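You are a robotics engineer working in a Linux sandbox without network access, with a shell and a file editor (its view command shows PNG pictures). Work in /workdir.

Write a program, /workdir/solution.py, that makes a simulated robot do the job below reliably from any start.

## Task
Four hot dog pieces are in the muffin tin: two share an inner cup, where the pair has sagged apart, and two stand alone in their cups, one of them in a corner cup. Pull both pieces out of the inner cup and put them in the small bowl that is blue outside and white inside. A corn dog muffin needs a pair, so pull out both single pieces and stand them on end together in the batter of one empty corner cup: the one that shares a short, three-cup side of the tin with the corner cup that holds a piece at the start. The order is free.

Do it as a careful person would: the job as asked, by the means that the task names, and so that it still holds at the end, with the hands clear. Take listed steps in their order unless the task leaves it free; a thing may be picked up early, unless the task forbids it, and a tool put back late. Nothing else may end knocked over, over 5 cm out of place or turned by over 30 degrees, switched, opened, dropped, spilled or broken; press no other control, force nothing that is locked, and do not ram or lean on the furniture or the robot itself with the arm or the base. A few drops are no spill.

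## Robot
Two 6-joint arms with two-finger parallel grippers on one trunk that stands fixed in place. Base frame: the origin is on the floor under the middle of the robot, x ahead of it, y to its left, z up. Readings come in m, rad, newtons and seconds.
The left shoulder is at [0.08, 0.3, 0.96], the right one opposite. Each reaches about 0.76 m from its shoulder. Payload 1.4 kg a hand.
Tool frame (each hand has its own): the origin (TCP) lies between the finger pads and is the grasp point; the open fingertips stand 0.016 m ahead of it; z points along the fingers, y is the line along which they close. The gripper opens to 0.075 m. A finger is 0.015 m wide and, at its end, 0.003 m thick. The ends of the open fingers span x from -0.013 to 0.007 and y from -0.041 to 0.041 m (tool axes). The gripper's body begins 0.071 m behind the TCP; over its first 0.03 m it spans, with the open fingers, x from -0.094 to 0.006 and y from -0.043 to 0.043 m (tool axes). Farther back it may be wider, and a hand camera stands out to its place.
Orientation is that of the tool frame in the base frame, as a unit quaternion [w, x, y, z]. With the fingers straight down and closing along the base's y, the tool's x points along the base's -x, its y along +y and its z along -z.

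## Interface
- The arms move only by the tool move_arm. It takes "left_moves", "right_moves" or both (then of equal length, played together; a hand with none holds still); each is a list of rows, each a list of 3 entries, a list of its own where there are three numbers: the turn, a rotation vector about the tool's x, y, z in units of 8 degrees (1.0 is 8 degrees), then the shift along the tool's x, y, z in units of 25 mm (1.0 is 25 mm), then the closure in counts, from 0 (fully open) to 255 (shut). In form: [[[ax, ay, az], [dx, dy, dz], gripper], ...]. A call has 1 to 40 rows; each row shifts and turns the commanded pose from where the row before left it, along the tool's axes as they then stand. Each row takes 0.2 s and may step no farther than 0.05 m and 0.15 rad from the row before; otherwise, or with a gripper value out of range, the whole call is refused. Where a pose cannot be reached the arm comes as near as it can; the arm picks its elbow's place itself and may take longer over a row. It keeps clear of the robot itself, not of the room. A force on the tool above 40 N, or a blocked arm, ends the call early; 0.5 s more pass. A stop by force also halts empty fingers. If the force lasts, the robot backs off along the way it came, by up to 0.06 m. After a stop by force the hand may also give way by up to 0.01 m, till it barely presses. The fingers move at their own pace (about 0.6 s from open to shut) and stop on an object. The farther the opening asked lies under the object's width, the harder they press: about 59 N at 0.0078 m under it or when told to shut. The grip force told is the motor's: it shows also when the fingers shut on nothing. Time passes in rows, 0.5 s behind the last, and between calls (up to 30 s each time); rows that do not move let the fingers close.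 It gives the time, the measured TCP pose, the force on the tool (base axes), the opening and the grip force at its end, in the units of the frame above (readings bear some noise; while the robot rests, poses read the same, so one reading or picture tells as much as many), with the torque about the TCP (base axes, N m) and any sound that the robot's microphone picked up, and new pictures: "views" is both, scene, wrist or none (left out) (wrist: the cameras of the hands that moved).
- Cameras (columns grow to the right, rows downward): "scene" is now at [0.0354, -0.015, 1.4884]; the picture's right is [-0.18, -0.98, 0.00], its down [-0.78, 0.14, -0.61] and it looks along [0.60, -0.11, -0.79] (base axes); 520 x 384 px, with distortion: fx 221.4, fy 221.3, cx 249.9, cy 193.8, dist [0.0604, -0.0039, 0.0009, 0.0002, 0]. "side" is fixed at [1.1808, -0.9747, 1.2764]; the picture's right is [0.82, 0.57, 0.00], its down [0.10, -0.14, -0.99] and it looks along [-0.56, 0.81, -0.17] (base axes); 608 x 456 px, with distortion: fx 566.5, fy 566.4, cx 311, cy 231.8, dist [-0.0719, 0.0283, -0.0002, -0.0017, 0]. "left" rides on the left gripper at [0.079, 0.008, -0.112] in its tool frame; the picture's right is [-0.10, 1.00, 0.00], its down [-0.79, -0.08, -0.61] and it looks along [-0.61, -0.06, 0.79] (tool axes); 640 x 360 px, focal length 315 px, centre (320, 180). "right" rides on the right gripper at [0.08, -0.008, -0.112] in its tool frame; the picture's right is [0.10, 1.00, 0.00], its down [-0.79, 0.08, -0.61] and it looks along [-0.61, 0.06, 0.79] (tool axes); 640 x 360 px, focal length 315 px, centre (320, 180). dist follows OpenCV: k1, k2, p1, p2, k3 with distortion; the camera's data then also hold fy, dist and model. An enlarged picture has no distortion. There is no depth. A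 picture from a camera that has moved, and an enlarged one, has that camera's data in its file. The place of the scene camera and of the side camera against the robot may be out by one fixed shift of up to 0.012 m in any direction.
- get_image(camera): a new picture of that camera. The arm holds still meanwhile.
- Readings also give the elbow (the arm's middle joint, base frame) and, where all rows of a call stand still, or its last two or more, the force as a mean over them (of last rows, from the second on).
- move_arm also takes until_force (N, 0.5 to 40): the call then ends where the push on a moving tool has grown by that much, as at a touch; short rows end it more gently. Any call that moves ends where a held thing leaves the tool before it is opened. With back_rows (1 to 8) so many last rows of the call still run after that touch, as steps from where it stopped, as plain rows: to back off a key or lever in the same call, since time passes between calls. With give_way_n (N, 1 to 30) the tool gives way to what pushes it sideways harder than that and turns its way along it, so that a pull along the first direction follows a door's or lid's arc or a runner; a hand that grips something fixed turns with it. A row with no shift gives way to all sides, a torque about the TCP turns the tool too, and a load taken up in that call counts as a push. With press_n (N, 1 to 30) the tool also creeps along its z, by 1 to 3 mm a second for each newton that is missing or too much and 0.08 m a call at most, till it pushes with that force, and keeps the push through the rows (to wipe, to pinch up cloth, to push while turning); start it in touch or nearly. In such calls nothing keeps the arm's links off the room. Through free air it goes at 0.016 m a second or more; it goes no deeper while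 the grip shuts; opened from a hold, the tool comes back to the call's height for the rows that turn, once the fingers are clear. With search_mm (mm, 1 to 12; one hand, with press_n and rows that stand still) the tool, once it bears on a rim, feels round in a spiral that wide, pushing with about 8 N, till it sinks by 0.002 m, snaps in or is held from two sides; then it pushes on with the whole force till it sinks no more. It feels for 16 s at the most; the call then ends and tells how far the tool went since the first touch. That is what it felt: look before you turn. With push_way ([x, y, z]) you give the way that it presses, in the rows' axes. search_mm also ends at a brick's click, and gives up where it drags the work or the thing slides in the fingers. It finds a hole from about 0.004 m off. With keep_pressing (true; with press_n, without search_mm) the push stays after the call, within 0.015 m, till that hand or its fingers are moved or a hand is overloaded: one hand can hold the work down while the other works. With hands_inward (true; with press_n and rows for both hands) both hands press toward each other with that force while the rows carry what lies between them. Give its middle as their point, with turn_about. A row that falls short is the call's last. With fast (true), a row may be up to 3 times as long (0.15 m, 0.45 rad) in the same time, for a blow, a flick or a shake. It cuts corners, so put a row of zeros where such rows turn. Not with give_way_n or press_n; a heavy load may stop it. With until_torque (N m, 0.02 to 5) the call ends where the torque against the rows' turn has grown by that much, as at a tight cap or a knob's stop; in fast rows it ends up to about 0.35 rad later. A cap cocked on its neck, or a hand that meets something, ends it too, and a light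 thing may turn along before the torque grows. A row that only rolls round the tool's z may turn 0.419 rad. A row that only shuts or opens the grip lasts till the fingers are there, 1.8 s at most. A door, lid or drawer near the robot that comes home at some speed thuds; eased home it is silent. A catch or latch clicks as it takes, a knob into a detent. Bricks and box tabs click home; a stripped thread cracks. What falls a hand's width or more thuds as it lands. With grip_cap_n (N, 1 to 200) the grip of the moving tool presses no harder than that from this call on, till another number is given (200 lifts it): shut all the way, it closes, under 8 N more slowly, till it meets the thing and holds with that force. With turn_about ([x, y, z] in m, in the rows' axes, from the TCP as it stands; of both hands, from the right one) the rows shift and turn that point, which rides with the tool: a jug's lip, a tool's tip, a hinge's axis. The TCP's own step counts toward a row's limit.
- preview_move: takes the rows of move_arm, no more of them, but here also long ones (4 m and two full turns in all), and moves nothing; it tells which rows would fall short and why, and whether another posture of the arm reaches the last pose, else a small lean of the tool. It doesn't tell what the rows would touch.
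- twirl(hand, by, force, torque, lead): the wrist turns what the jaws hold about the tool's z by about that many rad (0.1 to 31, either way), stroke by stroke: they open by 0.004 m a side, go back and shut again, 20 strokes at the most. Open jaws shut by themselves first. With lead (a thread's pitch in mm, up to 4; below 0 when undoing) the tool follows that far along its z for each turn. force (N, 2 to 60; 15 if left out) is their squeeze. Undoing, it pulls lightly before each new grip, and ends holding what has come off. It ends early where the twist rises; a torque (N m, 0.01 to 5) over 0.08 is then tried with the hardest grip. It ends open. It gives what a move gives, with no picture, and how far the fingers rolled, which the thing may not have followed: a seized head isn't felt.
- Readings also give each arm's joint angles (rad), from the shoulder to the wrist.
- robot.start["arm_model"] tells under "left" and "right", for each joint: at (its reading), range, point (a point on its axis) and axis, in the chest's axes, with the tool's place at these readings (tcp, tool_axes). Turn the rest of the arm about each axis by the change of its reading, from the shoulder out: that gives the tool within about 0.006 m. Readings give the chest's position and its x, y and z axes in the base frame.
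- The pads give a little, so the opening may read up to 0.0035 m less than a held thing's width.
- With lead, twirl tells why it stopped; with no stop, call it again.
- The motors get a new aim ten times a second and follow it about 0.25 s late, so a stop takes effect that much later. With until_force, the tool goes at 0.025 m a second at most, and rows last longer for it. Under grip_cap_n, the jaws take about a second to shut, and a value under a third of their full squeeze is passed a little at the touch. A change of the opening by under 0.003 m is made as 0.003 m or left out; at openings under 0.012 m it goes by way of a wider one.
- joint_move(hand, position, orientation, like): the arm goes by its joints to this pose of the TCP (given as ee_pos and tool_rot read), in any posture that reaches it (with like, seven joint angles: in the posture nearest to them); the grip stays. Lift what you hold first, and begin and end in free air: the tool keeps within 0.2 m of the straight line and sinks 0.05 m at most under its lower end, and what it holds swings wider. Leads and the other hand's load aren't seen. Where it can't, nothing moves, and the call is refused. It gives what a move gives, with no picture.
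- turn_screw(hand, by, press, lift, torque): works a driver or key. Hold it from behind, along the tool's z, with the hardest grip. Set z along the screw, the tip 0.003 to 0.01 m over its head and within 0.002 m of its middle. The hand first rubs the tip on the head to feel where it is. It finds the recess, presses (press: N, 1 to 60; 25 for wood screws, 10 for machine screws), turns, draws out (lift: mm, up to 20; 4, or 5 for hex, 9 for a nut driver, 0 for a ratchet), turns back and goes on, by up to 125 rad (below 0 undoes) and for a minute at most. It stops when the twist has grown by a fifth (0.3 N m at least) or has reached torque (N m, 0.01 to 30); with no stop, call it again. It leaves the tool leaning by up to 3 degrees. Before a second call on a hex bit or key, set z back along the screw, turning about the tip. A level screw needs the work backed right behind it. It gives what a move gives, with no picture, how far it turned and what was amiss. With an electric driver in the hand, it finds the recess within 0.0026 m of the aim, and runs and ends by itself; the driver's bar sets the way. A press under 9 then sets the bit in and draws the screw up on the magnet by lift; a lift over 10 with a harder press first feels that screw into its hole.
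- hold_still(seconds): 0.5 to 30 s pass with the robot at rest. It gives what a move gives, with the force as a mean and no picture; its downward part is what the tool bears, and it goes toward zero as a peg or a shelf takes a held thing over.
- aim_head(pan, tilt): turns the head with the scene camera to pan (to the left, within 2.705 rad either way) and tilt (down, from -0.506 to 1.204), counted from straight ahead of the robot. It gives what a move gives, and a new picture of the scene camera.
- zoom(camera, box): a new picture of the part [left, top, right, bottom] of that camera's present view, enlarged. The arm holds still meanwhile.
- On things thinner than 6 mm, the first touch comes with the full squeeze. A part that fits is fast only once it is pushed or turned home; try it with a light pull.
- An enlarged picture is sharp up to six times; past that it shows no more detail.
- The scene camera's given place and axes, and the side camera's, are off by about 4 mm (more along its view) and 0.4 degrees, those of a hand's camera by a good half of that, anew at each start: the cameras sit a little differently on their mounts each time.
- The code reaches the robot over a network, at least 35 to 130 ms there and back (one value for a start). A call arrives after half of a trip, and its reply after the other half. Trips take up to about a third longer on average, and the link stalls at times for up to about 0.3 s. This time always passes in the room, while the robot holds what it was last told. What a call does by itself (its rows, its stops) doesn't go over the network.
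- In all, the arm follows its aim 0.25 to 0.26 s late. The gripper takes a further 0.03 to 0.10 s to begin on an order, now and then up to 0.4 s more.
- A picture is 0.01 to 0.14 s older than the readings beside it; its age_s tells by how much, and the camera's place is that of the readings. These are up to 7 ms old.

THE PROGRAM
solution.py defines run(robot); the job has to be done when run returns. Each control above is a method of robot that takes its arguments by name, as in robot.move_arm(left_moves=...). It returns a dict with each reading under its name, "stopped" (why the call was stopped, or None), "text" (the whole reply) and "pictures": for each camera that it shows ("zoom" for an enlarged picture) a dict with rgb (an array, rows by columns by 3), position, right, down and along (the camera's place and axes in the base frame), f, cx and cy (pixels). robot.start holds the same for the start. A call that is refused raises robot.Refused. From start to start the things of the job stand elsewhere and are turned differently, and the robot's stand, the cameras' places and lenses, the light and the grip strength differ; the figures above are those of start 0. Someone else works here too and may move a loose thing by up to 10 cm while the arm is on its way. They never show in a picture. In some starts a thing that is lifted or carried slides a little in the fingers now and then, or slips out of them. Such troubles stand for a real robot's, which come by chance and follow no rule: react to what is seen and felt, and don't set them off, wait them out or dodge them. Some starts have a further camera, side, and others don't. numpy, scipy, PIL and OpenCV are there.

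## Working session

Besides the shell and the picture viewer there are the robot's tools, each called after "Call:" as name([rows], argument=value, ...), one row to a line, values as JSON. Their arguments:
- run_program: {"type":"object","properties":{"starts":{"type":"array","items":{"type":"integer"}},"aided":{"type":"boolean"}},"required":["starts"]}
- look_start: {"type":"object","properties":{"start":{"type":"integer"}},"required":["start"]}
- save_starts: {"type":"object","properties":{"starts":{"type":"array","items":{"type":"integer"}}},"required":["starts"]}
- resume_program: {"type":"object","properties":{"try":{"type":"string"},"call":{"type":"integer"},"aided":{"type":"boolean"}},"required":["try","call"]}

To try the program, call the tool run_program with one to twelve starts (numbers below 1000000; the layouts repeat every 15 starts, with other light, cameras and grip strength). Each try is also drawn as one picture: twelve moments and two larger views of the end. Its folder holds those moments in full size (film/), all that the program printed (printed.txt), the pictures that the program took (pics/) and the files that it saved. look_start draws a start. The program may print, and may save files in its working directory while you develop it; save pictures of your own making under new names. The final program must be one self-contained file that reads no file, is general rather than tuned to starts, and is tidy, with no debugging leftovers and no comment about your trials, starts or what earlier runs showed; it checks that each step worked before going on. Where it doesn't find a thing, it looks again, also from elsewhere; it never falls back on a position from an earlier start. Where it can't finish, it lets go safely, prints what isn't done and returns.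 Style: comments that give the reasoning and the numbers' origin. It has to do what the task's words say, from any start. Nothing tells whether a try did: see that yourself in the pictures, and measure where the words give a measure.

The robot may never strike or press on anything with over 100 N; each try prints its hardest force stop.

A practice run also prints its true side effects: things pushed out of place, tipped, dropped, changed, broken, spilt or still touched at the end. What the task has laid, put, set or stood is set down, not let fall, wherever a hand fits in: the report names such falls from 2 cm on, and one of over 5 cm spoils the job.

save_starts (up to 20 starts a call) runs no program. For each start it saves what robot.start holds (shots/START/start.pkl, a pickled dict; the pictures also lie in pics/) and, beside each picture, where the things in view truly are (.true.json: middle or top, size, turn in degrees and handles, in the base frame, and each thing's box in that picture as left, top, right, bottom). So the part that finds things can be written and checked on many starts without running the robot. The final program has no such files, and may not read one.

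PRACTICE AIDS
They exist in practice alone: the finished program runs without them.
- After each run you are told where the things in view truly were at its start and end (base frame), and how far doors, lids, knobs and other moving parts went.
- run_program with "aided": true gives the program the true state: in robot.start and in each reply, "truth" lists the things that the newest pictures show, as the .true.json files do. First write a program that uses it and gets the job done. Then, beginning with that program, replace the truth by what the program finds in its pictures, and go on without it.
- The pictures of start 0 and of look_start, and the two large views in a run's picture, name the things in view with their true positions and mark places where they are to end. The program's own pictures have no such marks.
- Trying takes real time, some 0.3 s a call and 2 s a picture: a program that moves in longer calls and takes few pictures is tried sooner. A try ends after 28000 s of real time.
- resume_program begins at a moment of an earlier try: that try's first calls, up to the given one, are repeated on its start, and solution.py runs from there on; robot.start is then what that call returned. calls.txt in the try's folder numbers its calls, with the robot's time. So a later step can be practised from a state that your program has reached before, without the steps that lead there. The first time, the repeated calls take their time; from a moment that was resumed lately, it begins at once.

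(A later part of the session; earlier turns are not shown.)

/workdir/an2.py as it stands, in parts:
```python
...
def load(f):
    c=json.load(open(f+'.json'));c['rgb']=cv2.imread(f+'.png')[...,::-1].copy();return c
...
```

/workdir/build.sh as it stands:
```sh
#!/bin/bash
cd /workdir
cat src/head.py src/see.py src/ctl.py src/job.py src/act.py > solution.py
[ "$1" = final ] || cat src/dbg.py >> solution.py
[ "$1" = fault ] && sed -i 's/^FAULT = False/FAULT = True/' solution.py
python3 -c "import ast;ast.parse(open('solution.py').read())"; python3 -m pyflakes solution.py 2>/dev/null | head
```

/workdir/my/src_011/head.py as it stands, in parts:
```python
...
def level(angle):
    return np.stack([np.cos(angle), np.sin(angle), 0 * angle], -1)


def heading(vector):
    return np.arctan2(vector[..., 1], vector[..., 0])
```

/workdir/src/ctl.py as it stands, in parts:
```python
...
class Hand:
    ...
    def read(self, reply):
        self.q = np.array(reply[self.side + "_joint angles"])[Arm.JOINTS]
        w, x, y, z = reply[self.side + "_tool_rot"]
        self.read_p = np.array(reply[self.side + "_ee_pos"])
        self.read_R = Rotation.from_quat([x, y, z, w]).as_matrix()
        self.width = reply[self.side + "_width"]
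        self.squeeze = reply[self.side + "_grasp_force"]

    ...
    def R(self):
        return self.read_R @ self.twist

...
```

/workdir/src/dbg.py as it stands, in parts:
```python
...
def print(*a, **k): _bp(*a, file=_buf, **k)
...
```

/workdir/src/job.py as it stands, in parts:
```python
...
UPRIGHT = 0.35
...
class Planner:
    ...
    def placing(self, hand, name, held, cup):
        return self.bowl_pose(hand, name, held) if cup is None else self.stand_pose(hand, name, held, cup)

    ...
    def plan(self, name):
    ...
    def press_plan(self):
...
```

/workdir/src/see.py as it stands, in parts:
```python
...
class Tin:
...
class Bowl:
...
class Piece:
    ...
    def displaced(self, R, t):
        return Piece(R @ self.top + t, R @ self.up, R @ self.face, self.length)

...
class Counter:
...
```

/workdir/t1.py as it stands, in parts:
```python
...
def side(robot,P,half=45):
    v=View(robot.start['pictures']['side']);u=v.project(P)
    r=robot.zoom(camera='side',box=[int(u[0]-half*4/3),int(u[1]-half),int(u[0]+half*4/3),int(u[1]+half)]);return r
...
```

```bash
cd /workdir && cat src/act.py
```

```text
FIRST_FIT = np.array([0.01] * 3 + [0.05] * 3)
NEXT_FIT = np.array([0.006] * 3 + [0.025] * 3)
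BOWL_FIT = np.array([0.008] * 3 + [0.015] * 3)
CLOSE = np.array([0.003, 0.003, 0.002, 0.05, 0.05, 0.1, 0.001])
IN_HAND = np.array([0.0025, 0.0015, 0.0025, 0.03, 0.05, 0.05, 0.002])


class Job(Planner):
    def __init__(self, robot):
        super().__init__([Hand(robot, "left"), Hand(robot, "right")], Counter(None, None))
        self.robot = robot
        self.scene, self.scene_fix = None, (np.eye(3), np.zeros(3))
        self.views = {}
        self.bowl_red = 0
        self.load = None
        self.presses = 0

    def park(self, hand):
        yaw = hand.sign * np.radians(25)
        home = np.r_[(hand.shoulder + 0.28 * level(yaw))[:2], HOVER + 0.02]
        if size(hand.p - home) > 0.03:
            hand.rise()
            hand.move((home, tool_axes(yaw, np.radians(38))), step=0.04)

    def zoom(self, centre, half):
        pixels = self.scene.project(centre + np.array(grid(*[(-h, h) for h in half])).T)
        box = np.clip([np.floor(pixels.min(0)), np.ceil(pixels.max(0))], 0, self.scene.red.shape[::-1])
        try:
            view = View(self.robot.zoom(camera="scene", box=box.astype(int).ravel().tolist())["pictures"]["zoom"])
        except self.robot.Refused as refusal:
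            raise Setback(f"no enlarged picture: {refusal}") from None
        view.displace(*self.scene_fix)
        return view

    def scene_views(self):
        for pan, tilt in ((0, 0.8), (0.35, 0.85), (-0.35, 0.85), (0, 1.0)):
            self.scene = View(self.robot.aim_head(pan=pan, tilt=tilt)["pictures"]["scene"])
            yield self.scene

    def locate(self, known, spot, fit, name):
        found = fit(known) if known else None
        if found is None:
            guesses = (guess for view in self.scene_views() for guess in spot(view))
            found = next((found for found in map(fit, guesses) if found is not None), None)
        if found is None:
            raise Setback(f"the {name} is not to be seen")
        return found

    def fit_tin(self, guess):
        self.scene_fix = np.eye(3), np.zeros(3)
        view = self.zoom(guess.centre, np.abs(guess.axes[:, :2]) @ TIN_HALF + 0.025)
        (R, t), quality = fit_rims(view, guess, guess.centre, np.array([0.008, 0.008, 0.006, 0.01, 0.01, 0.04]))
        if quality < 0.76:
            return None
        tin = Tin(R @ guess.centre + t, heading(R @ guess.axes[:, 0]))
        fix = tin.axes @ (R @ guess.axes).T
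        self.scene_fix = fix, tin.centre - fix @ (R @ guess.centre + t)
        view.displace(*self.scene_fix)
        old = self.counter.tin
        if old is not None:
            if np.cos(tin.yaw - old.yaw) < 0:
                tin = Tin(tin.centre, tin.yaw + np.pi)
            R = tin.axes @ old.axes.T
            for name, piece in self.pieces.items():
                if old.outside(piece.middle) < 0:
                    self.pieces[name] = piece.displaced(R, tin.centre - R @ old.centre)
        self.counter.tin = tin
        return view

    def fit_bowl(self, guess):
        view = self.zoom(guess.centre - 0.03 * UP, [0.1, 0.1, 0.035])
        (R, t), quality = fit_rims(view, guess, guess.centre, np.array([0.012, 0.012, 0.003, 0.002, 0.002, 0.002]))
        bowl = Bowl(R @ guess.centre + t)
        _, _, wall, inside, blue = bowl.probes(view)
        if quality < 0.7 or np.median(sample(blue, view.project(wall)) - sample(blue, view.project(inside))) < 0.2:
            return None
        self.counter.bowl = bowl
        return view

    def locate_both(self):
        for hand in self.hands:
            self.park(hand)
        return (self.locate(self.counter.tin, lambda view: [spot_tin(view)[1]], self.fit_tin, "muffin tin"),
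                self.locate(self.counter.bowl, lambda view: [b for _, b in spot_bowls(view)], self.fit_bowl, "blue bowl"))

    def look(self, hand, target, bearing):
        yaw, tilt, distance = grid(-hand.sign * np.radians(np.arange(-15, 71, 5)), np.radians(np.arange(25, 51, 5)), [0.3, 0.34, 0.38])
        R = tool_axes(yaw, tilt)
        p = target - distance[:, None] * tool_axes(yaw, tilt + np.radians(21))[:, :, 2] - R @ CAMERA
        cost = ((-hand.sign * yaw - bearing) / 0.25) ** 2 + ((tilt - 0.55) / 0.2) ** 2 + (distance - 0.3) / 0.05
        cost[np.minimum(p, p + R @ CAMERA)[:, 2] < HOVER - 0.025] = np.inf
        cost, p, R = cheapest(cost + self.reach_cost(hand, p, R), p, R)
        if not np.isfinite(cost):
            return []
        hand.move((p, R), step=0.04)
        view = hand.view()
        good = hand.register(view, self.counter.tin, FIRST_FIT, 0.5) or hand.register(view, self.counter.bowl, BOWL_FIT, 0.6)
        self.park(hand)
        return [view] if good else []

    def survey(self, scene, target, centre, radius, expected):
        views = [scene]
        for bearing in (0.87, 0.45, 0.0):
            for hand in self.hands:
                if len(views) < 3:
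                    views += self.look(hand, target, bearing)
        if len(views) < 3:
            raise Setback("the hands' cameras make out neither the tin nor the bowl")
        return find_pieces(views, self.counter, centre, radius, expected)

    def survey_tin(self, scene):
        tin = self.counter.tin
        rows, columns = np.nonzero(cv2.erode(scene.red, np.ones((3, 3))) > 0.9)
        rays = scene.rays(np.c_[columns, rows].astype(float))
        spots = scene.p + rays * (TIN_TOP + 0.015 - scene.p[2]) / rays[:, 2:]
        spots = spots[tin.outside(spots) < 0]
        target = np.r_[(spots.min(0) + spots.max(0))[:2] / 2 if len(spots) else tin.centre[:2], TIN_TOP + 0.015]
        found = self.survey(scene, target, tin.centre, 0.21, [piece for piece in self.others() if tin.outside(piece.middle) < 0])
        return [piece for piece in found if tin.outside(piece.middle) < 0.01]

    def name_pieces(self, found):
        cups = [self.cup_of(piece) for piece in found]
        pair = [k for k, cup in enumerate(cups) if cup is not None and cups.count(cup) == 2]
        singles = [k for k, cup in enumerate(cups) if cup is not None and cups.count(cup) == 1]
        corners = [cups[k] for k in singles if cups[k] in (0, 2, 9, 11)]
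        if len(pair) != 2 or len(singles) != 2 or len(corners) != 1:
            raise Setback("a pair and two single pieces, one in a corner cup, are not what is seen")
        self.goal = {0: 2, 2: 0, 9: 11, 11: 9}[corners[0]]
        pair.sort(key=lambda k: found[k].lean)
        singles.sort(key=lambda k: cups[k] != corners[0])
        self.pair = ["upright piece of the pair", "sagging piece of the pair"]
        self.singles = ["single piece from the corner", "other single piece"]
        for name, k in zip(self.pair + self.singles, pair + singles):
            piece = found[k]
            length = (piece.top[2] - CUP_FLOOR) / piece.up[2] if piece.lean < UPRIGHT else 0.05
            self.pieces[name] = Piece(piece.top, piece.up, piece.face, np.clip(length, 0.045, 0.068))
            self.views[name] = None

    def note(self, name, piece, scene):
        length = self.pieces[name].length
        top = piece.top if piece.lean < 1.35 else piece.middle + piece.up * length / 2
        self.pieces[name], self.views[name] = Piece(top, piece.up, piece.face, length), scene

    def update(self):
        scene, bowl_view = self.locate_both()
        found = self.survey_tin(scene)
        if not self.pieces:
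            self.name_pieces(found)
        names = list(self.pieces)
        distance = np.array([[size(self.pieces[name].at(0.015) - piece.at(0.015)) for piece in found] for name in names])
        rows, columns = linear_sum_assignment(np.sqrt(distance.reshape(len(names), -1)))
        for row, column in zip(rows, columns):
            self.note(names[row], found[column], scene)
        red = self.counter.bowl.red_area(bowl_view)
        for name in [name for row, name in enumerate(names) if row not in rows]:
            self.account_for(name, red)
        self.bowl_red = red

    def account_for(self, name, red):
        bowl, last = self.counter.bowl, self.pieces[name].middle
        arrived = name in self.pair and bowl.radius(last) < 0.15 and red > self.bowl_red + 0.0002
        if not arrived:
            place = np.r_[last[:2], WORKTOP + 0.02]
            scene = self.zoom(place, [0.17, 0.17, 0.02])
            found = self.survey(scene, place, place, 0.16, [piece for piece in self.others() if size(piece.middle - place) < 0.12])
            strays = [piece for piece in found if all(size(piece.middle - other.middle) > 0.012 for other in self.others(name))]
            if strays:
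                return self.note(name, min(strays, key=lambda piece: size(piece.middle - place)), scene)
            arrived = name in self.pair and bowl.radius(last) < BOWL_RIM and red > 0.0001
        if not arrived:
            raise Setback(f"the {name} is not to be seen")
        self.in_bowl.append(self.pieces.pop(name).foot - bowl.centre)

    def hover(self, hand, p, R, back, height):
        hand.move((np.r_[p[:2], height] - back * level(heading(R[:, 2])), R))
        return hand.view()

    def approach(self, grasp):
        hand = grasp.hand
        view = self.hover(hand, grasp.p, grasp.R, 0.05, max(grasp.p[2], TIN_TOP + 0.02) + 0.065)
        if not hand.register(view, self.counter.tin, NEXT_FIT, 0.45):
            if self.counter.tin.outside(grasp.p) < 0:
                raise Setback("the tin is not where it was")
            hand.register(view, self.counter.bowl, BOWL_FIT, 0.5)
        return view

    def pick(self, name, grasp, cup):
        piece, hand, R = self.pieces[name], grasp.hand, grasp.R
        seen, match = fit_piece(piece, [self.approach(grasp), self.views[name]], self.counter, CLOSE, self.others(name))
        if match < 0.5 or size(seen.middle - piece.middle) > 0.008:
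            raise Setback(f"the {name} is not where it was")
        depth = (piece.top - grasp.piece.at(0.01)) @ piece.up
        p = grasp.p + (seen.at(depth) - piece.at(depth)) * [1, 1, 0]
        hand.jaws(grasp.opening)
        if piece.lean < FLAT and grasp.opening > 0.055:
            hand.lower(p + 0.003 * UP, R)
            hand.narrow(0.026)
            hand.creep(p, R)
        else:
            hand.lower(p - 0.0015 * UP * (piece.lean > 1.35), R)
        hand.pinch(grasp.across)
        grasp.across = hand.width > 0.013
        grasp.p = grasp.p + (hand.p - p) * UP
        self.load = name, grasp, grasp.held(), cup
        hand.rise()

    def put(self):
        name, grasp, held, target = self.load
        hand = grasp.hand
        if hand.squeeze < 1.5:
            raise Setback(f"the {name} is not in the fingers")
        for cup in [target] + self.free_cups(name)[:4]:
            cost, p, R = self.placing(hand, name, held, cup)
            if np.isfinite(cost):
                break
        else:
            self.put_back()
            raise Setback(f"the {hand.side} hand finds no place for the {name}")
        view = self.hover(hand, p, R, 0.03 if cup is None else 0.01, HOVER)
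        if not hand.register(view, *((self.counter.bowl, BOWL_FIT) if cup is None else (self.counter.tin, NEXT_FIT)), 0.45):
            raise Setback(f"the {'bowl' if cup is None else 'tin'} is not where it was")
        seen, match = fit_piece(held.displaced(hand.R, hand.p), [view], self.counter, IN_HAND, self.others(name))
        if match > 0.5:
            held = seen.displaced(hand.R.T, -hand.R.T @ hand.p)
            cost, *pose = self.placing(hand, name, held, cup)
            if np.isfinite(cost):
                p, R = pose
        hand.move((np.r_[p[:2], HOVER], R))
        hand.lower(p, R)
        self.release(held, 0.015 if cup is None else 0.006)

    def release(self, held, slack):
        name, hand = self.load[0], self.load[1].hand
        placed = held.displaced(hand.R, hand.p)
        self.pieces[name] = Piece(placed.top, placed.up, placed.face, self.pieces[name].length)
        self.load = None
        hand.jaws(hand.width + slack)
        hand.rise()
        hand.jaws(OPEN)

    def put_back(self):
        _, grasp, held, _ = self.load
        grasp.hand.rise()
        grasp.hand.move((np.r_[grasp.p[:2], HOVER], grasp.R))
        grasp.hand.lower(grasp.p, grasp.R)
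        self.release(held, 0.01)

    def gap(self):
        a, b = (self.pieces[name] for name in self.singles)
        between = (a.at(0.012) - b.at(0.012)) * [1, 1, 0]
        return size(between) - a.half_width(unit(between)) - b.half_width(unit(between))

    def press_together(self):
        self.presses += 1
        grasp = self.press_plan()
        if grasp is None:
            raise Setback("neither hand gets round both single pieces")
        hand = grasp.hand
        self.approach(grasp)
        hand.jaws(grasp.opening)
        hand.lower(grasp.p, grasp.R)
        closing, pieces = hand.R[:, 1], [self.pieces[name] for name in self.singles]
        halves = [piece.half_width(closing) for piece in pieces]
        hand.narrow(2 * sum(halves) + 0.003)
        if hand.squeeze < 2:
            hand.jaws(2 * sum(halves) - 0.001)
        hand.steady_squeeze()
        hand.jaws(hand.width + 0.012)
        order = np.sign((pieces[0].top - pieces[1].top) @ closing)
        for name, piece, offset in zip(self.singles, pieces, (order * halves[1], -order * halves[0])):
            top = piece.top + closing * (offset - (piece.top - hand.p) @ closing)
            self.pieces[name] = Piece(top, piece.up - closing * (piece.up @ closing), piece.face, piece.length)
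        hand.rise()
        hand.jaws(OPEN)

    def stands(self, name):
        piece = self.pieces[name]
        return name in self.singles and self.cup_of(piece) == self.goal and piece.lean < UPRIGHT and piece.foot[2] < CUP_FLOOR + 0.012

    def todo(self):
        names = [name for name in self.pieces if not self.stands(name)]
        return sorted(names, key=lambda name: self.cup_of(self.pieces[name]) != self.goal)

    def step(self):
        if self.load:
            self.locate_both()
            self.put()
            return False
        self.update()
        for name in self.todo():
            grasp, cup = self.plan(name)
            if grasp:
                self.pick(name, grasp, cup)
                self.put()
                return False
        if self.todo():
            raise Setback("no hand can take the " + " or the ".join(self.todo()))
        if self.gap() > 0.005 and self.presses < 2:
            self.press_together()
            return False
        return True

    def recover(self):
        if self.load:
            name, grasp, held, _ = self.load
            if grasp.hand.steady_squeeze() < 1.5:
                self.pieces[name] = held.displaced(grasp.hand.R, grasp.hand.p)
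                self.load = None
        for hand in self.hands:
            empty = not self.load or hand is not self.load[1].hand
            if empty and hand.width < 0.024:
                hand.jaws(hand.width + 0.012)
            with suppress(Setback):
                hand.rise()
            if empty and hand.closure:
                hand.jaws(OPEN)

    def prepare(self):
        for hand in self.hands:
            back = hand.p - [0.02, 0, 0]
            hand.move((back, hand.R), (np.r_[back[:2], max(back[2], WORKTOP + 0.08)], hand.R))
            self.park(hand)
            hand.view()

    def do(self):
        with suppress(Setback):
            self.prepare()
        setbacks = 0
        for _ in range(24):
            try:
                if self.step():
                    return True
            except Setback as setback:
                print("Setback:", setback)
                self.recover()
                setbacks += 1
                if setbacks == 8:
                    break
        with suppress(Setback):
            if self.load:
                self.put_back()
            for hand in self.hands:
                self.park(hand)
        return False


def run(robot):
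    job = Job(robot)
    if not job.do():
        print("Not done:", job.todo() if job.pieces else "the pieces were not found")
```

```bash
cd /workdir && cat src/dbg.py; cat e5.py
```

```text
# ---- dev only ----
import time as _time, pickle as _pickle, traceback as _tb
import io as _io, builtins as _b, copy as _copy
FAULT = False
_buf = _io.StringIO(); _bp = _b.print
def print(*a, **k): _bp(*a, file=_buf, **k)
np.set_printoptions(suppress=True, precision=3, linewidth=220)
_S = dict(tin=None, last={}, n=0, t=0, truth={}, dumps=0, carries=0)
def _ang(R): return '%.0f/%.0f' % (np.degrees(heading(R[:, 1])) - 90, np.degrees(np.arccos(-R[2, 2])))
def _v(x): return '[%s]' % ' '.join('%.0f' % c for c in np.asarray(x) * 1e3)
def _rel(J, x): return _v(x - J.counter.tin.centre * [1, 1, 0])
def _pc(J, p): return 'mid%s lean %.0f>%.0f f%.0f L%.0f' % (_rel(J, p.middle), np.degrees(p.lean), np.degrees(heading(p.up)), np.degrees(heading(p.face)) % 180, p.length * 1e3)
_K = {'up': 'A', 'sa': 'B', 'si': 'C', 'ot': 'D'}
class _Proxy:
    def __init__(s, r): s._r = r; s.start = r.start; s.Refused = r.Refused; s._see(r.start)
    def _see(s, rep):
        for o in rep.get('truth') or []:
            if o['name'] == 'muffin tin': _S['tin'] = np.array(o['centre']) * [1, 1, 0]
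        for o in rep.get('truth') or []:
            if o['name'] in ('hot dog piece', 'muffin tin', 'cereal bowl') and _S['tin'] is not None:
                k = {.058: 'A', .049: 'B', .055: 'C', .063: 'D'}.get(round(max(o['size']), 3), str(o['size'])) if o['name'][0] == 'h' else o['name'][:3]
                c = np.array(o['centre']) - (_S['tin'] if len(k) == 1 else 0); v = np.r_[c * 1e3, o.get('tilt', 0) / 2]
                _S['truth'][k] = (c, o.get('yaw'), o.get('tilt'), o.get('foot_top_z'))
                if k not in _S['last'] or np.abs(_S['last'][k] - v).max() > 2.1:
                    if k == 'cer' and k in _S['last']: print('   !! bowl moved at call', _S['n'], rep.get('left_ee_pos'), rep.get('right_ee_pos'))
                    _S['last'][k] = v; print('      >', k, _v(c), 'y', o.get('yaw'), 't', o.get('tilt'), o.get('foot_top_z'))
    def __getattr__(s, n):
        f = getattr(s._r, n)
        def g(**k):
            rep = f(**k); _S['n'] += 1; _S['t'] = rep.get('t', _S['t']); s._see(rep)
            if rep.get('stopped'): print('   !! call', _S['n'], rep['stopped'][:70])
            for key in rep:
                if 'reach' in key or 'sound' in key or 'heard' in key: print('   !! call', _S['n'], key, rep[key])
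            _S['rep'] = rep
            return rep
        return g
def _wrap(cls, name, after=None, before=None):
    f = getattr(cls, name)
    def g(self, *a, **k):
        if before: before(self, *a, **k)
        r = f(self, *a, **k)
        if after: after(self, r, *a, **k)
        return r
    setattr(cls, name, g)
_fr = fit_rims
def fit_rims(view, thing, pivot, spread, seed=0):
    r = _fr(view, thing, pivot, spread, seed); (R, t), q = r
    _S['fit'] = 'q%.2f d%s r%s' % (q, _v(R @ pivot + t - pivot), np.degrees(turn_vector(R)).round(1))
    if q < .5: print('    low', type(thing).__name__, 'call', _S['n'], _S['fit'])
    return r
_fp = fit_piece
def fit_piece(p, views, counter, spread, others=()):
    r = _fp(p, views, counter, spread, others)
    if spread is CLOSE or spread is IN_HAND: print('   fit', 'hand' if spread is IN_HAND else 'close', '%.2f' % r[1], 'moved', _v(r[0].middle - p.middle), _pc(_S['J'], r[0]))
    return r
_fps = find_pieces
def find_pieces(views, counter, centre, radius, expected=()):
    r = _fps(views, counter, centre, radius, expected)
    vs = [dict(rgb=v.rgb.astype(np.uint8), position=v.p, right=v.R[:, 0], down=v.R[:, 1], along=v.R[:, 2], f=v.f, cx=v.centre[0] + .5, cy=v.centre[1] + .5, free=v.free.astype(np.uint8)) for v in views]
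    _S['dumps'] += 1
    _pickle.dump(dict(views=vs, tin=(counter.tin.centre, counter.tin.yaw), bowl=counter.bowl.centre, centre=centre, radius=radius, truth=dict(_S['truth']),
                      expected=[(p.top, p.up, p.face, p.length) for p in expected]), open('sv%02d.pkl' % _S['dumps'], 'wb'))
    print(' survey %d #%d t=%.0f found %d' % (_S['dumps'], _S['n'], _S['t'], len(r)))
    return r
def _upd(s, r):
    print('  bowl', _v(s.counter.bowl.centre[:2]), 'red %.0f' % (s.bowl_red * 1e6), 'in', len(s.in_bowl))
    for n, p in s.pieces.items():
        tr = _S['truth'].get(_K[n[:2]]); note = ''
        if tr:
            e = size(p.middle - s.counter.tin.centre * [1, 1, 0] - tr[0]); note = 'e%.0f dt%.0f' % (e * 1e3, np.degrees(p.lean) - min(tr[2], 180 - tr[2]))
            if e > .009: note += ' !! EST OFF'
        print('     ', _K[n[:2]], _pc(s, p), note)
    if not s.todo(): print('   gap %.1f' % (s.gap() * 1e3))
_wrap(Job, 'update', _upd)
_wrap(Job, '__init__', lambda s, r, robot: _S.update(J=s))
_wrap(Hand, 'register', lambda s, r, v, th, sp, *a: sp is not FIRST_FIT and print('   reg', s.side[0], type(th).__name__, r, _S['fit'], 'shift', _v(s.shift)))
_wrap(Hand, 'lower', lambda s, r, p, R: print('   at#%d' % _S['n'], _rel(_S['J'], p), _ang(R), 'err', _v(s.p - p), 'q4 %.2f' % s.q[2]))
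_wrap(Hand, 'jaws', lambda s, r, *w: (w[-1] < .012 or s.squeeze > 2) and print('     jaws #%d %.1f -> %.1f F %.1f' % (_S['n'], w[-1] * 1e3, s.width * 1e3, s.squeeze)))
_wrap(Hand, 'pinch', lambda s, r, a: print('   grip w %.1f F %.1f' % (s.width * 1e3, s.squeeze)))
_wrap(Job, 'pick', before=lambda s, n, g, cup: print('PICK #%d' % _S['n'], g.hand.side, _K[n[:2]], '->', cup, _rel(s, g.p), _ang(g.R), 'open %.0f' % (g.opening * 1e3), 'across' * g.across))
_wrap(Job, 'put', before=lambda s: print('PUT #%d' % _S['n'], 'w %.1f F %.1f' % (s.load[1].hand.width * 1e3, s.load[1].hand.squeeze)))
_wrap(Job, 'press_together', before=lambda s: print('PRESS #%d' % _S['n']))
_follow = Hand.follow
def _faulty(self, path, ways=0):
    J = _S.get('J')
    if FAULT and J and J.load and J.load[1].hand is self:
        if 'plan' not in _S:
            rng = np.random.default_rng(int(np.asarray(J.robot.start['pictures']['scene']['rgb']).sum()))
            _S['plan'] = dict(piece=rng.choice(list('ABCCDD')), call=rng.choice([0, 1, 2, 2, 2, 2, 3, 4]), share=rng.uniform(.2, 1), seen=0)
            print('   !! fault plan', _S['plan'])
        f = _S['plan']
        if f['piece'] == _K[J.load[0][:2]] and (f['piece'] in 'CD' or J.load[3] is None):
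            f['seen'] += 1
            if f['seen'] - 1 == f['call']:
                _follow(self, path[:int(len(path) * f['share']) + 1], ways)
                c = self.closure; self.jaws(.025); self.jaws(OPEN * (1 - c / 255))
                raise Setback('INJECTED drop at ' + _rel(J, self.p))
    _follow(self, path, ways)
Hand.follow = _faulty
_run = run
def run(robot):
    t0 = _time.process_time()
    try: _run(_Proxy(robot))
    except Exception: _tb.print_exc(file=_buf)
    print('END calls', _S['n'], 't', _S['t'], 'cpu %.0f' % (_time.process_time() - t0), *['%s%s t%s' % (k, _v(v[0]), v[2]) for k, v in sorted(_S['truth'].items()) if k in 'CD'])
    open('log.txt', 'w').write(_buf.getvalue())
    _bp(*[l[:150] for l in _buf.getvalue().split('\n') if l.startswith(('Setback', 'Not done', 'END', 'Trace', '   !! bowl')) or 'Error' in l][-7:], sep='\n')
exec(''.join(open('src/%s.py'%n).read() for n in('head','see','ctl','job')))
import pickle,json,glob,time
np.set_printoptions(suppress=True,precision=3,linewidth=200)
class Rb: pass
def job(s):
    r=Rb();r.start=pickle.load(open('shots/%d/start.pkl'%s,'rb'))
    T=[o for f in glob.glob('shots/%d/pics/*.true.json'%s) for o in (lambda j:j if isinstance(j,list) else j['things'])(json.load(open(f)))]
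    c=np.array([o for o in T if o['name']=='muffin tin'][0]['centre']);b=[o for o in T if o['name']=='cereal bowl'][0]['centre'];c[2]=0
    J=Job(r);J.counter=Counter(Tin(c,0),Bowl(b));J.goal=0;J.singles=['C','D'];J.in_bowl=[]
    for n,t,u,f in(('A',(-.039,.005,.9715),(-.1,-.12,1),97),('B',(-.0487,-.0418,.9595),(-.22,-.63,.74),93),('C',(-.115,.1015,.9655),(-.03,.07,1),82),('D',(-.034,.104,.9733),(-.11,.13,1),72)):
        J.pieces[n]=Piece(c+t,np.array(u,float),level(np.radians(f)))
    return J,c,b
def ang(R): return '%4.0f/%2.0f'%(np.degrees(heading(R[:,1]))-90,np.degrees(np.arccos(-R[2,2]))) if R is not None else '   -   '
if __name__=='__main__':
  for s in range(15):
    J,c,b=job(s);print(s,c[:2],b[:2],end=' ');t0=time.time()
    for n,cups in(('A',(None,0)),('B',(None,0)),('C',(0,)),('D',(0,))):
        print('\n   ',n,end=' ')
        for cup in cups:
            for h in J.hands:
                cost,g=J.route(h,n,cup);R=g and g.R;print(h.side[0],'bowl' if cup is None else 'cup ','%5.1f'%cost,ang(R),end=' ')
                print(ang(J.placing(h,n,g.held(),cup)[2] if R is not None else None),end=' | ')
        del J.pieces[n]
    print('%.1fs'%(time.time()-t0))
```

```bash
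cd /workdir && nproc && cat > e5.py <<'EOF'
exec(''.join(open('src/%s.py'%n).read() for n in('head','see','ctl','job')))
import pickle,json,glob,time,sys
np.set_printoptions(suppress=True,precision=3,linewidth=200)
class Rb: pass
def job(s):
    r=Rb();r.start=pickle.load(open('shots/%d/start.pkl'%s,'rb'))
    T=[o for f in glob.glob('shots/%d/pics/*.true.json'%s) for o in (lambda j:j if isinstance(j,list) else j['things'])(json.load(open(f)))]
    c=np.array([o for o in T if o['name']=='muffin tin'][0]['centre']);b=[o for o in T if o['name']=='cereal bowl'][0]['centre'];c[2]=0
    J=Planner([Hand(r,'left'),Hand(r,'right')],Counter(Tin(c,0),Bowl(b)));J.goal=0;J.singles=['C','D'];J.pair=['A','B']
    for n,t,u,f,L in(('A',(-.039,.005,.9715),(-.1,-.12,1),97,.058),('B',(-.0487,-.0418,.9595),(-.22,-.63,.74),93,.05),('C',(-.115,.1015,.9655),(-.03,.07,1),82,.055),('D',(-.034,.104,.9733),(-.11,.13,1),72,.063)):
        J.pieces[n]=Piece(c+t,np.array(u,float),level(np.radians(f)),L)
    return J,c,b
def ang(R): return '%4.0f/%2.0f'%(np.degrees(heading(R[:,1]))-90,np.degrees(np.arccos(-R[2,2]))) if R is not None else '   -   '
def play(J,c,n,out):
    for k in range(4):
        t0=time.time();g,cup=J.plan(n)
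        if g is None: out.append('%s NONE'%n);return False
        held=g.held();cost,p,R=J.placing(g.hand,n,held,cup)
        pl=held.displaced(R,p)
        out.append('%s %s%s o%.0f %s>%s %s c%.1f l%.0f %.1fs'%(n,g.hand.side[0],'X'*g.across,g.opening*1e3,ang(g.R),cup,ang(R),cost,np.degrees(pl.lean),time.time()-t0))
        if cup is None: J.in_bowl.append(pl.foot-J.counter.bowl.centre);del J.pieces[n];return True
        J.pieces[n]=pl
        if cup==0 and n in 'CD' and pl.lean<UPRIGHT: return True
def one(s):
    J,c,b=job(s);out=[]
    for n in 'ABCD': play(J,c,n,out)
    g=J.press_plan() if len(J.pieces)==2 else None
    return '%d %s %s\n    '%(s,c[:2],b[:2])+'\n    '.join(out)+'\n    press '+(g.hand.side[0]+ang(g.R) if g else 'NONE')
if __name__=='__main__':
    from multiprocessing import Pool
    with Pool(4) as P:
        for o in P.imap(one,[int(a) for a in sys.argv[1:]] or range(15)): print(o)
EOF
OMP_NUM_THREADS=1 python3 e5.py
```

```text
2
0 [0.735 0.15 ] [0.604, -0.172]
    A l o43   -5/52>0   -1/47 c0.0 l0 15.6s
    A r o34   11/58>None  -32/60 c0.5 l3 5.2s
    B l o75  -10/50>0   -8/41 c0.0 l0 15.1s
    B r o34   11/58>None   13/50 c0.9 l8 3.6s
    C l o39   -5/45>0   -8/43 c0.0 l0 2.6s
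    D l o42  -12/52>0   -8/45 c0.0 l0 2.0s
    press l  -8/45
1 [0.598 0.15 ] [0.518, -0.202]
    A l o43    6/38>None  -48/55 c0.9 l24 3.8s
    B rX o49   77/60>None   27/35 c0.0 l17 3.9s
    C l o39   -7/35>0    0/33 c0.0 l0 2.1s
    D l o42  -20/35>0    0/27 c0.0 l0 2.0s
    press l   0/35
2 [0.72  0.133] [0.624, -0.147]
    A l o43   -7/50>0   -3/45 c0.0 l0 15.5s
    A r o34   10/52>None   45/60 c0.3 l8 5.4s
    B l o75  -11/50>0   -3/43 c0.0 l0 15.9s
    B r o34   10/52>None  -15/50 c0.6 l3 3.7s
    C l o39   -7/43>0  -10/40 c0.1 l0 2.6s
    D l o42  -13/50>0  -10/42 c0.1 l0 2.3s
    press l -10/43
3 [0.624 0.05 ] [0.464, -0.208]
    A l o43    5/43>None  -37/55 c0.0 l19 1.9s
    B r o75    8/48>None  -32/45 c0.0 l20 2.5s
    C l o39  -11/38>0   -8/35 c0.0 l0 2.2s
    D l o43  -15/48>0   -8/39 c0.0 l0 2.2s
    press r  -7/35
4 [0.619 0.05 ] [0.556, -0.256]
    A r o44   19/50>None  -25/55 c0.1 l13 3.5s
    B r o75    9/48>None  -40/45 c0.0 l20 2.7s
    C l o39  -11/38>0   -8/35 c0.0 l0 3.5s
    D l o43  -16/45>0   -8/37 c0.0 l0 2.5s
    press l  -8/38
5 [0.67  0.093] [0.594, -0.211]
    A l o42    3/48>0   -1/41 c0.0 l0 9.0s
    A r o34    2/40>None    9/55 c0.0 l15 3.0s
    B l o75   -9/45>0   -9/36 c0.0 l0 9.1s
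    B r o34   -5/43>None   -6/50 c0.2 l8 3.7s
    C l o39   -5/40>0   -1/38 c0.0 l0 2.3s
    D l o43  -18/50>0   -1/42 c0.0 l0 2.1s
    press l  -1/40
6 [0.625 0.1  ] [0.655, -0.218]
    A l o43   10/38>0   -3/31 c0.0 l0 9.6s
    A r o34   -2/35>None   38/55 c0.0 l20 3.2s
    B rX o51   72/58>None    8/40 c0.1 l25 3.6s
    C l o39   -5/35>0   -3/33 c0.0 l0 1.9s
    D l o43  -18/40>0   -3/32 c0.0 l0 2.1s
    press l  -3/35
7 [0.72  0.189] [0.676, -0.149]
    A l o43    5/50>0    2/44 c0.0 l0 16.5s
    A r o34   14/60>None  -16/60 c0.6 l0 4.6s
    B l o75   -7/48>0   -5/36 c0.0 l0 14.8s
    B r o34   22/58>None  -16/55 c0.9 l3 4.1s
    C l o39   -8/40>0    2/38 c0.0 l0 2.6s
    D l o43  -16/50>0    2/42 c0.0 l0 2.1s
    press l   2/40
8 [0.67  0.081] [0.591, -0.232]
    A l o43    2/48>0   -2/42 c0.0 l0 6.9s
    A r o34    1/40>None    7/55 c0.0 l15 2.2s
    B l o75  -10/45>0  -17/37 c0.1 l0 7.9s
    B r o34   -6/43>None   -8/50 c0.2 l8 3.8s
    C l o39   -6/40>0  -10/38 c0.0 l0 2.4s
    D l o42  -19/50>0  -10/42 c0.0 l0 1.9s
    press l -10/40
9 [0.67  0.043] [0.568, -0.251]
    A l o43   -1/50>1    2/44 c0.0 l0 8.5s
    A r o34    5/45>None  -24/55 c0.1 l10 4.1s
    B l o75  -13/48>1    2/42 c0.0 l0 8.5s
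    B r o34    5/45>None  -24/50 c0.3 l5 4.1s
    C l o39  -10/45>0  -13/43 c0.0 l0 3.2s
    D l o43  -15/50>0  -20/42 c0.5 l0 2.1s
    press l -20/43
10 [ 0.67  -0.056] [0.536, -0.358]
    A r o43   16/48>None  -52/55 c0.0 l15 2.0s
    B r o75   -3/48>None   23/45 c0.1 l12 2.2s
    C r o39   -3/50>0    3/48 c0.0 l0 3.3s
    D l o43  -16/50>2    1/42 c0.0 l0 6.3s
    D r o34    4/45>0    3/45 c0.0 l0 1.9s
    press r   3/35
11 [0.67  0.148] [0.599, -0.207]
    A l o43    8/43>0    4/36 c0.0 l0 9.1s
    A r o34    7/48>None  -35/55 c0.2 l8 3.8s
    B l o75  -12/40>0    4/33 c0.0 l0 9.3s
    B r o34   14/45>None  -20/50 c0.3 l5 4.0s
    C l o39   -6/35>0    4/33 c0.0 l0 1.4s
    D l o42  -20/45>0    4/37 c0.0 l0 1.5s
    press l   4/35
12 [ 0.67  -0.097] [0.627, -0.399]
    A r o43   13/45>None  -40/55 c0.0 l17 2.2s
    B r o75   -6/45>None  -25/45 c0.1 l11 2.1s
    C r o39   -6/45>0   -2/43 c0.0 l0 2.5s
    D r o43   13/52>0   -2/48 c0.0 l0 2.2s
    press r  -2/35
13 [0.673 0.15 ] [0.538, -0.195]
    A l o43    1/43>0   -3/37 c0.0 l0 9.1s
    A r o34    7/50>None  -33/60 c0.3 l10 3.9s
    B l o75  -11/43>0   -3/35 c0.0 l0 6.0s
    B r o34    7/48>None  -33/50 c0.4 l3 2.1s
    C l o39   -6/35>0   -3/33 c0.0 l0 0.9s
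    D l o42  -20/43>0   -3/34 c0.0 l0 0.9s
    press l  -3/35
14 [0.622 0.1  ] [0.616, -0.196]
    A l o43   10/38>0   -3/31 c0.0 l0 8.8s
    A r o34   -2/35>None  -34/55 c0.0 l20 2.2s
    B rX o51   72/58>None   11/35 c0.0 l20 2.9s
    C l o39   -5/35>0   -3/33 c0.0 l0 1.0s
    D l o43  -18/40>0   -3/32 c0.0 l0 1.0s
    press l  -3/35
```

```bash
cd /workdir && ./build.sh
```

```text
(no output)
```

Call:
run_program(starts=[0,1,3,10,12,14], aided=true)

```text
start 0: the program ran to its end; ended at 427 s after 261 calls; force stops 0; side effects: none; picture: runs/017_start0/film.png
truly, at the start (base frame, m): hot dog piece middle [0.699, 0.159, 0.943], turned 8.0 degrees; cereal bowl middle [0.604, -0.172, 0.944], turned -117.0 degrees; hot dog piece middle [0.689, 0.123, 0.942], turned 174.0 degrees; hot dog piece middle [0.618, 0.249, 0.941], turned 0.0 degrees; near row first muffin cup top [0.609, 0.063, 0.912], turned 0.0 degrees; hot dog piece middle [0.702, 0.251, 0.945], turned -14.0 degrees; muffin tin middle [0.735, 0.15, 0.925], turned 0.0 degrees
truly, at the end (base frame, m): hot dog piece middle [0.61, -0.184, 0.947], turned 14.0 degrees; cereal bowl middle [0.604, -0.172, 0.944], turned -117.0 degrees; hot dog piece middle [0.614, -0.164, 0.942], turned 146.0 degrees; hot dog piece middle [0.604, 0.065, 0.94], turned -6.0 degrees; near row first muffin cup top [0.609, 0.063, 0.912], turned 0.0 degrees; hot dog piece middle [0.604, 0.05, 0.949], turned -12.0 degrees
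END calls 261 t 427.4 cpu 60 C[-131 -85 940] t7 D[-131 -100 949] t1

start 1: the program ran to its end; ended at 373 s after 225 calls; force stops 0; side effects: none; picture: runs/017_start1/film.png
truly, at the start (base frame, m): hot dog piece middle [0.562, 0.159, 0.943], turned 8.0 degrees; cereal bowl middle [0.518, -0.202, 0.944], turned -136.0 degrees; hot dog piece middle [0.552, 0.123, 0.942], turned 174.0 degrees; hot dog piece middle [0.481, 0.249, 0.941], turned 0.0 degrees; near row first muffin cup top [0.472, 0.063, 0.912], turned 0.0 degrees; hot dog piece middle [0.565, 0.251, 0.945], turned -14.0 degrees; muffin tin middle [0.598, 0.15, 0.925], turned 0.0 degrees
truly, at the end (base frame, m): hot dog piece middle [0.537, -0.192, 0.947], turned -23.0 degrees; cereal bowl middle [0.518, -0.202, 0.944], turned -136.0 degrees; hot dog piece middle [0.509, -0.213, 0.923], turned 71.0 degrees; hot dog piece middle [0.469, 0.066, 0.942], turned 1.0 degrees; near row first muffin cup top [0.472, 0.063, 0.912], turned 0.0 degrees; hot dog piece middle [0.465, 0.053, 0.948], turned -6.0 degrees; muffin tin middle [0.598, 0.15, 0.925], turned 0.0 degrees
Setback: stopped in row 17 (right hand): the held thing left the tool; the commanded pose is now the measured one
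END calls 225 t 372.9 cpu 45 C[-129 -84 942] t7 D[-133 -97 948] t9

start 3: the program ran to its end; ended at 294 s after 191 calls; force stops 0; side effects: none; picture: runs/017_start3/film.png
truly, at the start (base frame, m): hot dog piece middle [0.588, 0.059, 0.943], turned 8.0 degrees; cereal bowl middle [0.464, -0.208, 0.944], turned -2.0 degrees; hot dog piece middle [0.578, 0.023, 0.942], turned 174.0 degrees; hot dog piece middle [0.507, 0.149, 0.941], turned 0.0 degrees; near row first muffin cup top [0.498, -0.037, 0.912], turned 0.0 degrees; hot dog piece middle [0.591, 0.151, 0.945], turned -14.0 degrees; muffin tin middle [0.624, 0.05, 0.925], turned 0.0 degrees
truly, at the end (base frame, m): hot dog piece middle [0.474, -0.218, 0.923], turned -69.0 degrees; cereal bowl middle [0.464, -0.208, 0.944], turned -1.0 degrees; hot dog piece middle [0.45, -0.2, 0.922], turned 127.0 degrees; hot dog piece middle [0.494, -0.034, 0.94], turned 0.0 degrees; near row first muffin cup top [0.498, -0.037, 0.912], turned 0.0 degrees; hot dog piece middle [0.492, -0.049, 0.946], turned -10.0 degrees
END calls 191 t 294.0 cpu 35 C[-130 -84 940] t6 D[-132 -99 946] t4

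start 10: the program ran to its end; ended at 360 s after 225 calls; force stops 0; side effects: none; picture: runs/017_start10/film.png
truly, at the start (base frame, m): hot dog piece middle [0.634, -0.047, 0.943], turned 8.0 degrees; cereal bowl middle [0.536, -0.358, 0.944], turned -176.0 degrees; hot dog piece middle [0.624, -0.083, 0.942], turned 174.0 degrees; hot dog piece middle [0.553, 0.043, 0.941], turned 0.0 degrees; near row first muffin cup top [0.544, -0.143, 0.912], turned 0.0 degrees; hot dog piece middle [0.637, 0.045, 0.945], turned -14.0 degrees; muffin tin middle [0.67, -0.056, 0.925], turned 0.0 degrees
truly, at the end (base frame, m): hot dog piece middle [0.531, -0.356, 0.923], turned -66.0 degrees; cereal bowl middle [0.536, -0.358, 0.944], turned -176.0 degrees; hot dog piece middle [0.539, -0.376, 0.942], turned -137.0 degrees; hot dog piece middle [0.541, -0.144, 0.942], turned 3.0 degrees; near row first muffin cup top [0.544, -0.143, 0.912], turned 0.0 degrees; hot dog piece middle [0.546, -0.156, 0.946], turned 5.0 degrees
END calls 225 t 359.7 cpu 42 C[-129 -88 942] t8 D[-124 -100 946] t1

start 12: the program ran to its end; ended at 331 s after 203 calls; force stops 0; side effects: none; picture: runs/017_start12/film.png
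truly, at the start (base frame, m): hot dog piece middle [0.634, -0.088, 0.943], turned 8.0 degrees; cereal bowl middle [0.627, -0.399, 0.944], turned 121.0 degrees; hot dog piece middle [0.624, -0.124, 0.942], turned 174.0 degrees; hot dog piece middle [0.553, 0.002, 0.941], turned 0.0 degrees; near row first muffin cup top [0.544, -0.184, 0.912], turned 0.0 degrees; hot dog piece middle [0.637, 0.004, 0.945], turned -14.0 degrees; muffin tin middle [0.67, -0.097, 0.925], turned 0.0 degrees
truly, at the end (base frame, m): hot dog piece middle [0.631, -0.414, 0.947], turned 23.0 degrees; cereal bowl middle [0.627, -0.399, 0.944], turned 121.0 degrees; hot dog piece middle [0.613, -0.395, 0.942], turned -146.0 degrees; hot dog piece middle [0.545, -0.18, 0.942], turned -1.0 degrees; near row first muffin cup top [0.544, -0.184, 0.912], turned 0.0 degrees; hot dog piece middle [0.546, -0.192, 0.946], turned -1.0 degrees
END calls 203 t 331.1 cpu 36 C[-125 -84 942] t6 D[-124 -96 946] t11

start 14: the program ran to its end; ended at 318 s after 203 calls; force stops 0; side effects: none; picture: runs/017_start14/film.png
truly, at the start (base frame, m): hot dog piece middle [0.586, 0.109, 0.943], turned 8.0 degrees; cereal bowl middle [0.616, -0.196, 0.944], turned -3.0 degrees; hot dog piece middle [0.576, 0.073, 0.942], turned 174.0 degrees; hot dog piece middle [0.505, 0.199, 0.941], turned 0.0 degrees; near row first muffin cup top [0.496, 0.013, 0.912], turned 0.0 degrees; hot dog piece middle [0.589, 0.201, 0.945], turned -14.0 degrees; muffin tin middle [0.622, 0.1, 0.925], turned 0.0 degrees
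truly, at the end (base frame, m): hot dog piece middle [0.622, -0.204, 0.923], turned -57.0 degrees; cereal bowl middle [0.616, -0.196, 0.944], turned -3.0 degrees; hot dog piece middle [0.603, -0.185, 0.923], turned 116.0 degrees; hot dog piece middle [0.495, 0.017, 0.94], turned -2.0 degrees; near row first muffin cup top [0.496, 0.013, 0.912], turned 0.0 degrees; hot dog piece middle [0.494, 0.005, 0.946], turned -2.0 degrees
END calls 203 t 317.5 cpu 37 C[-127 -84 940] t7 D[-128 -96 946] t4
```

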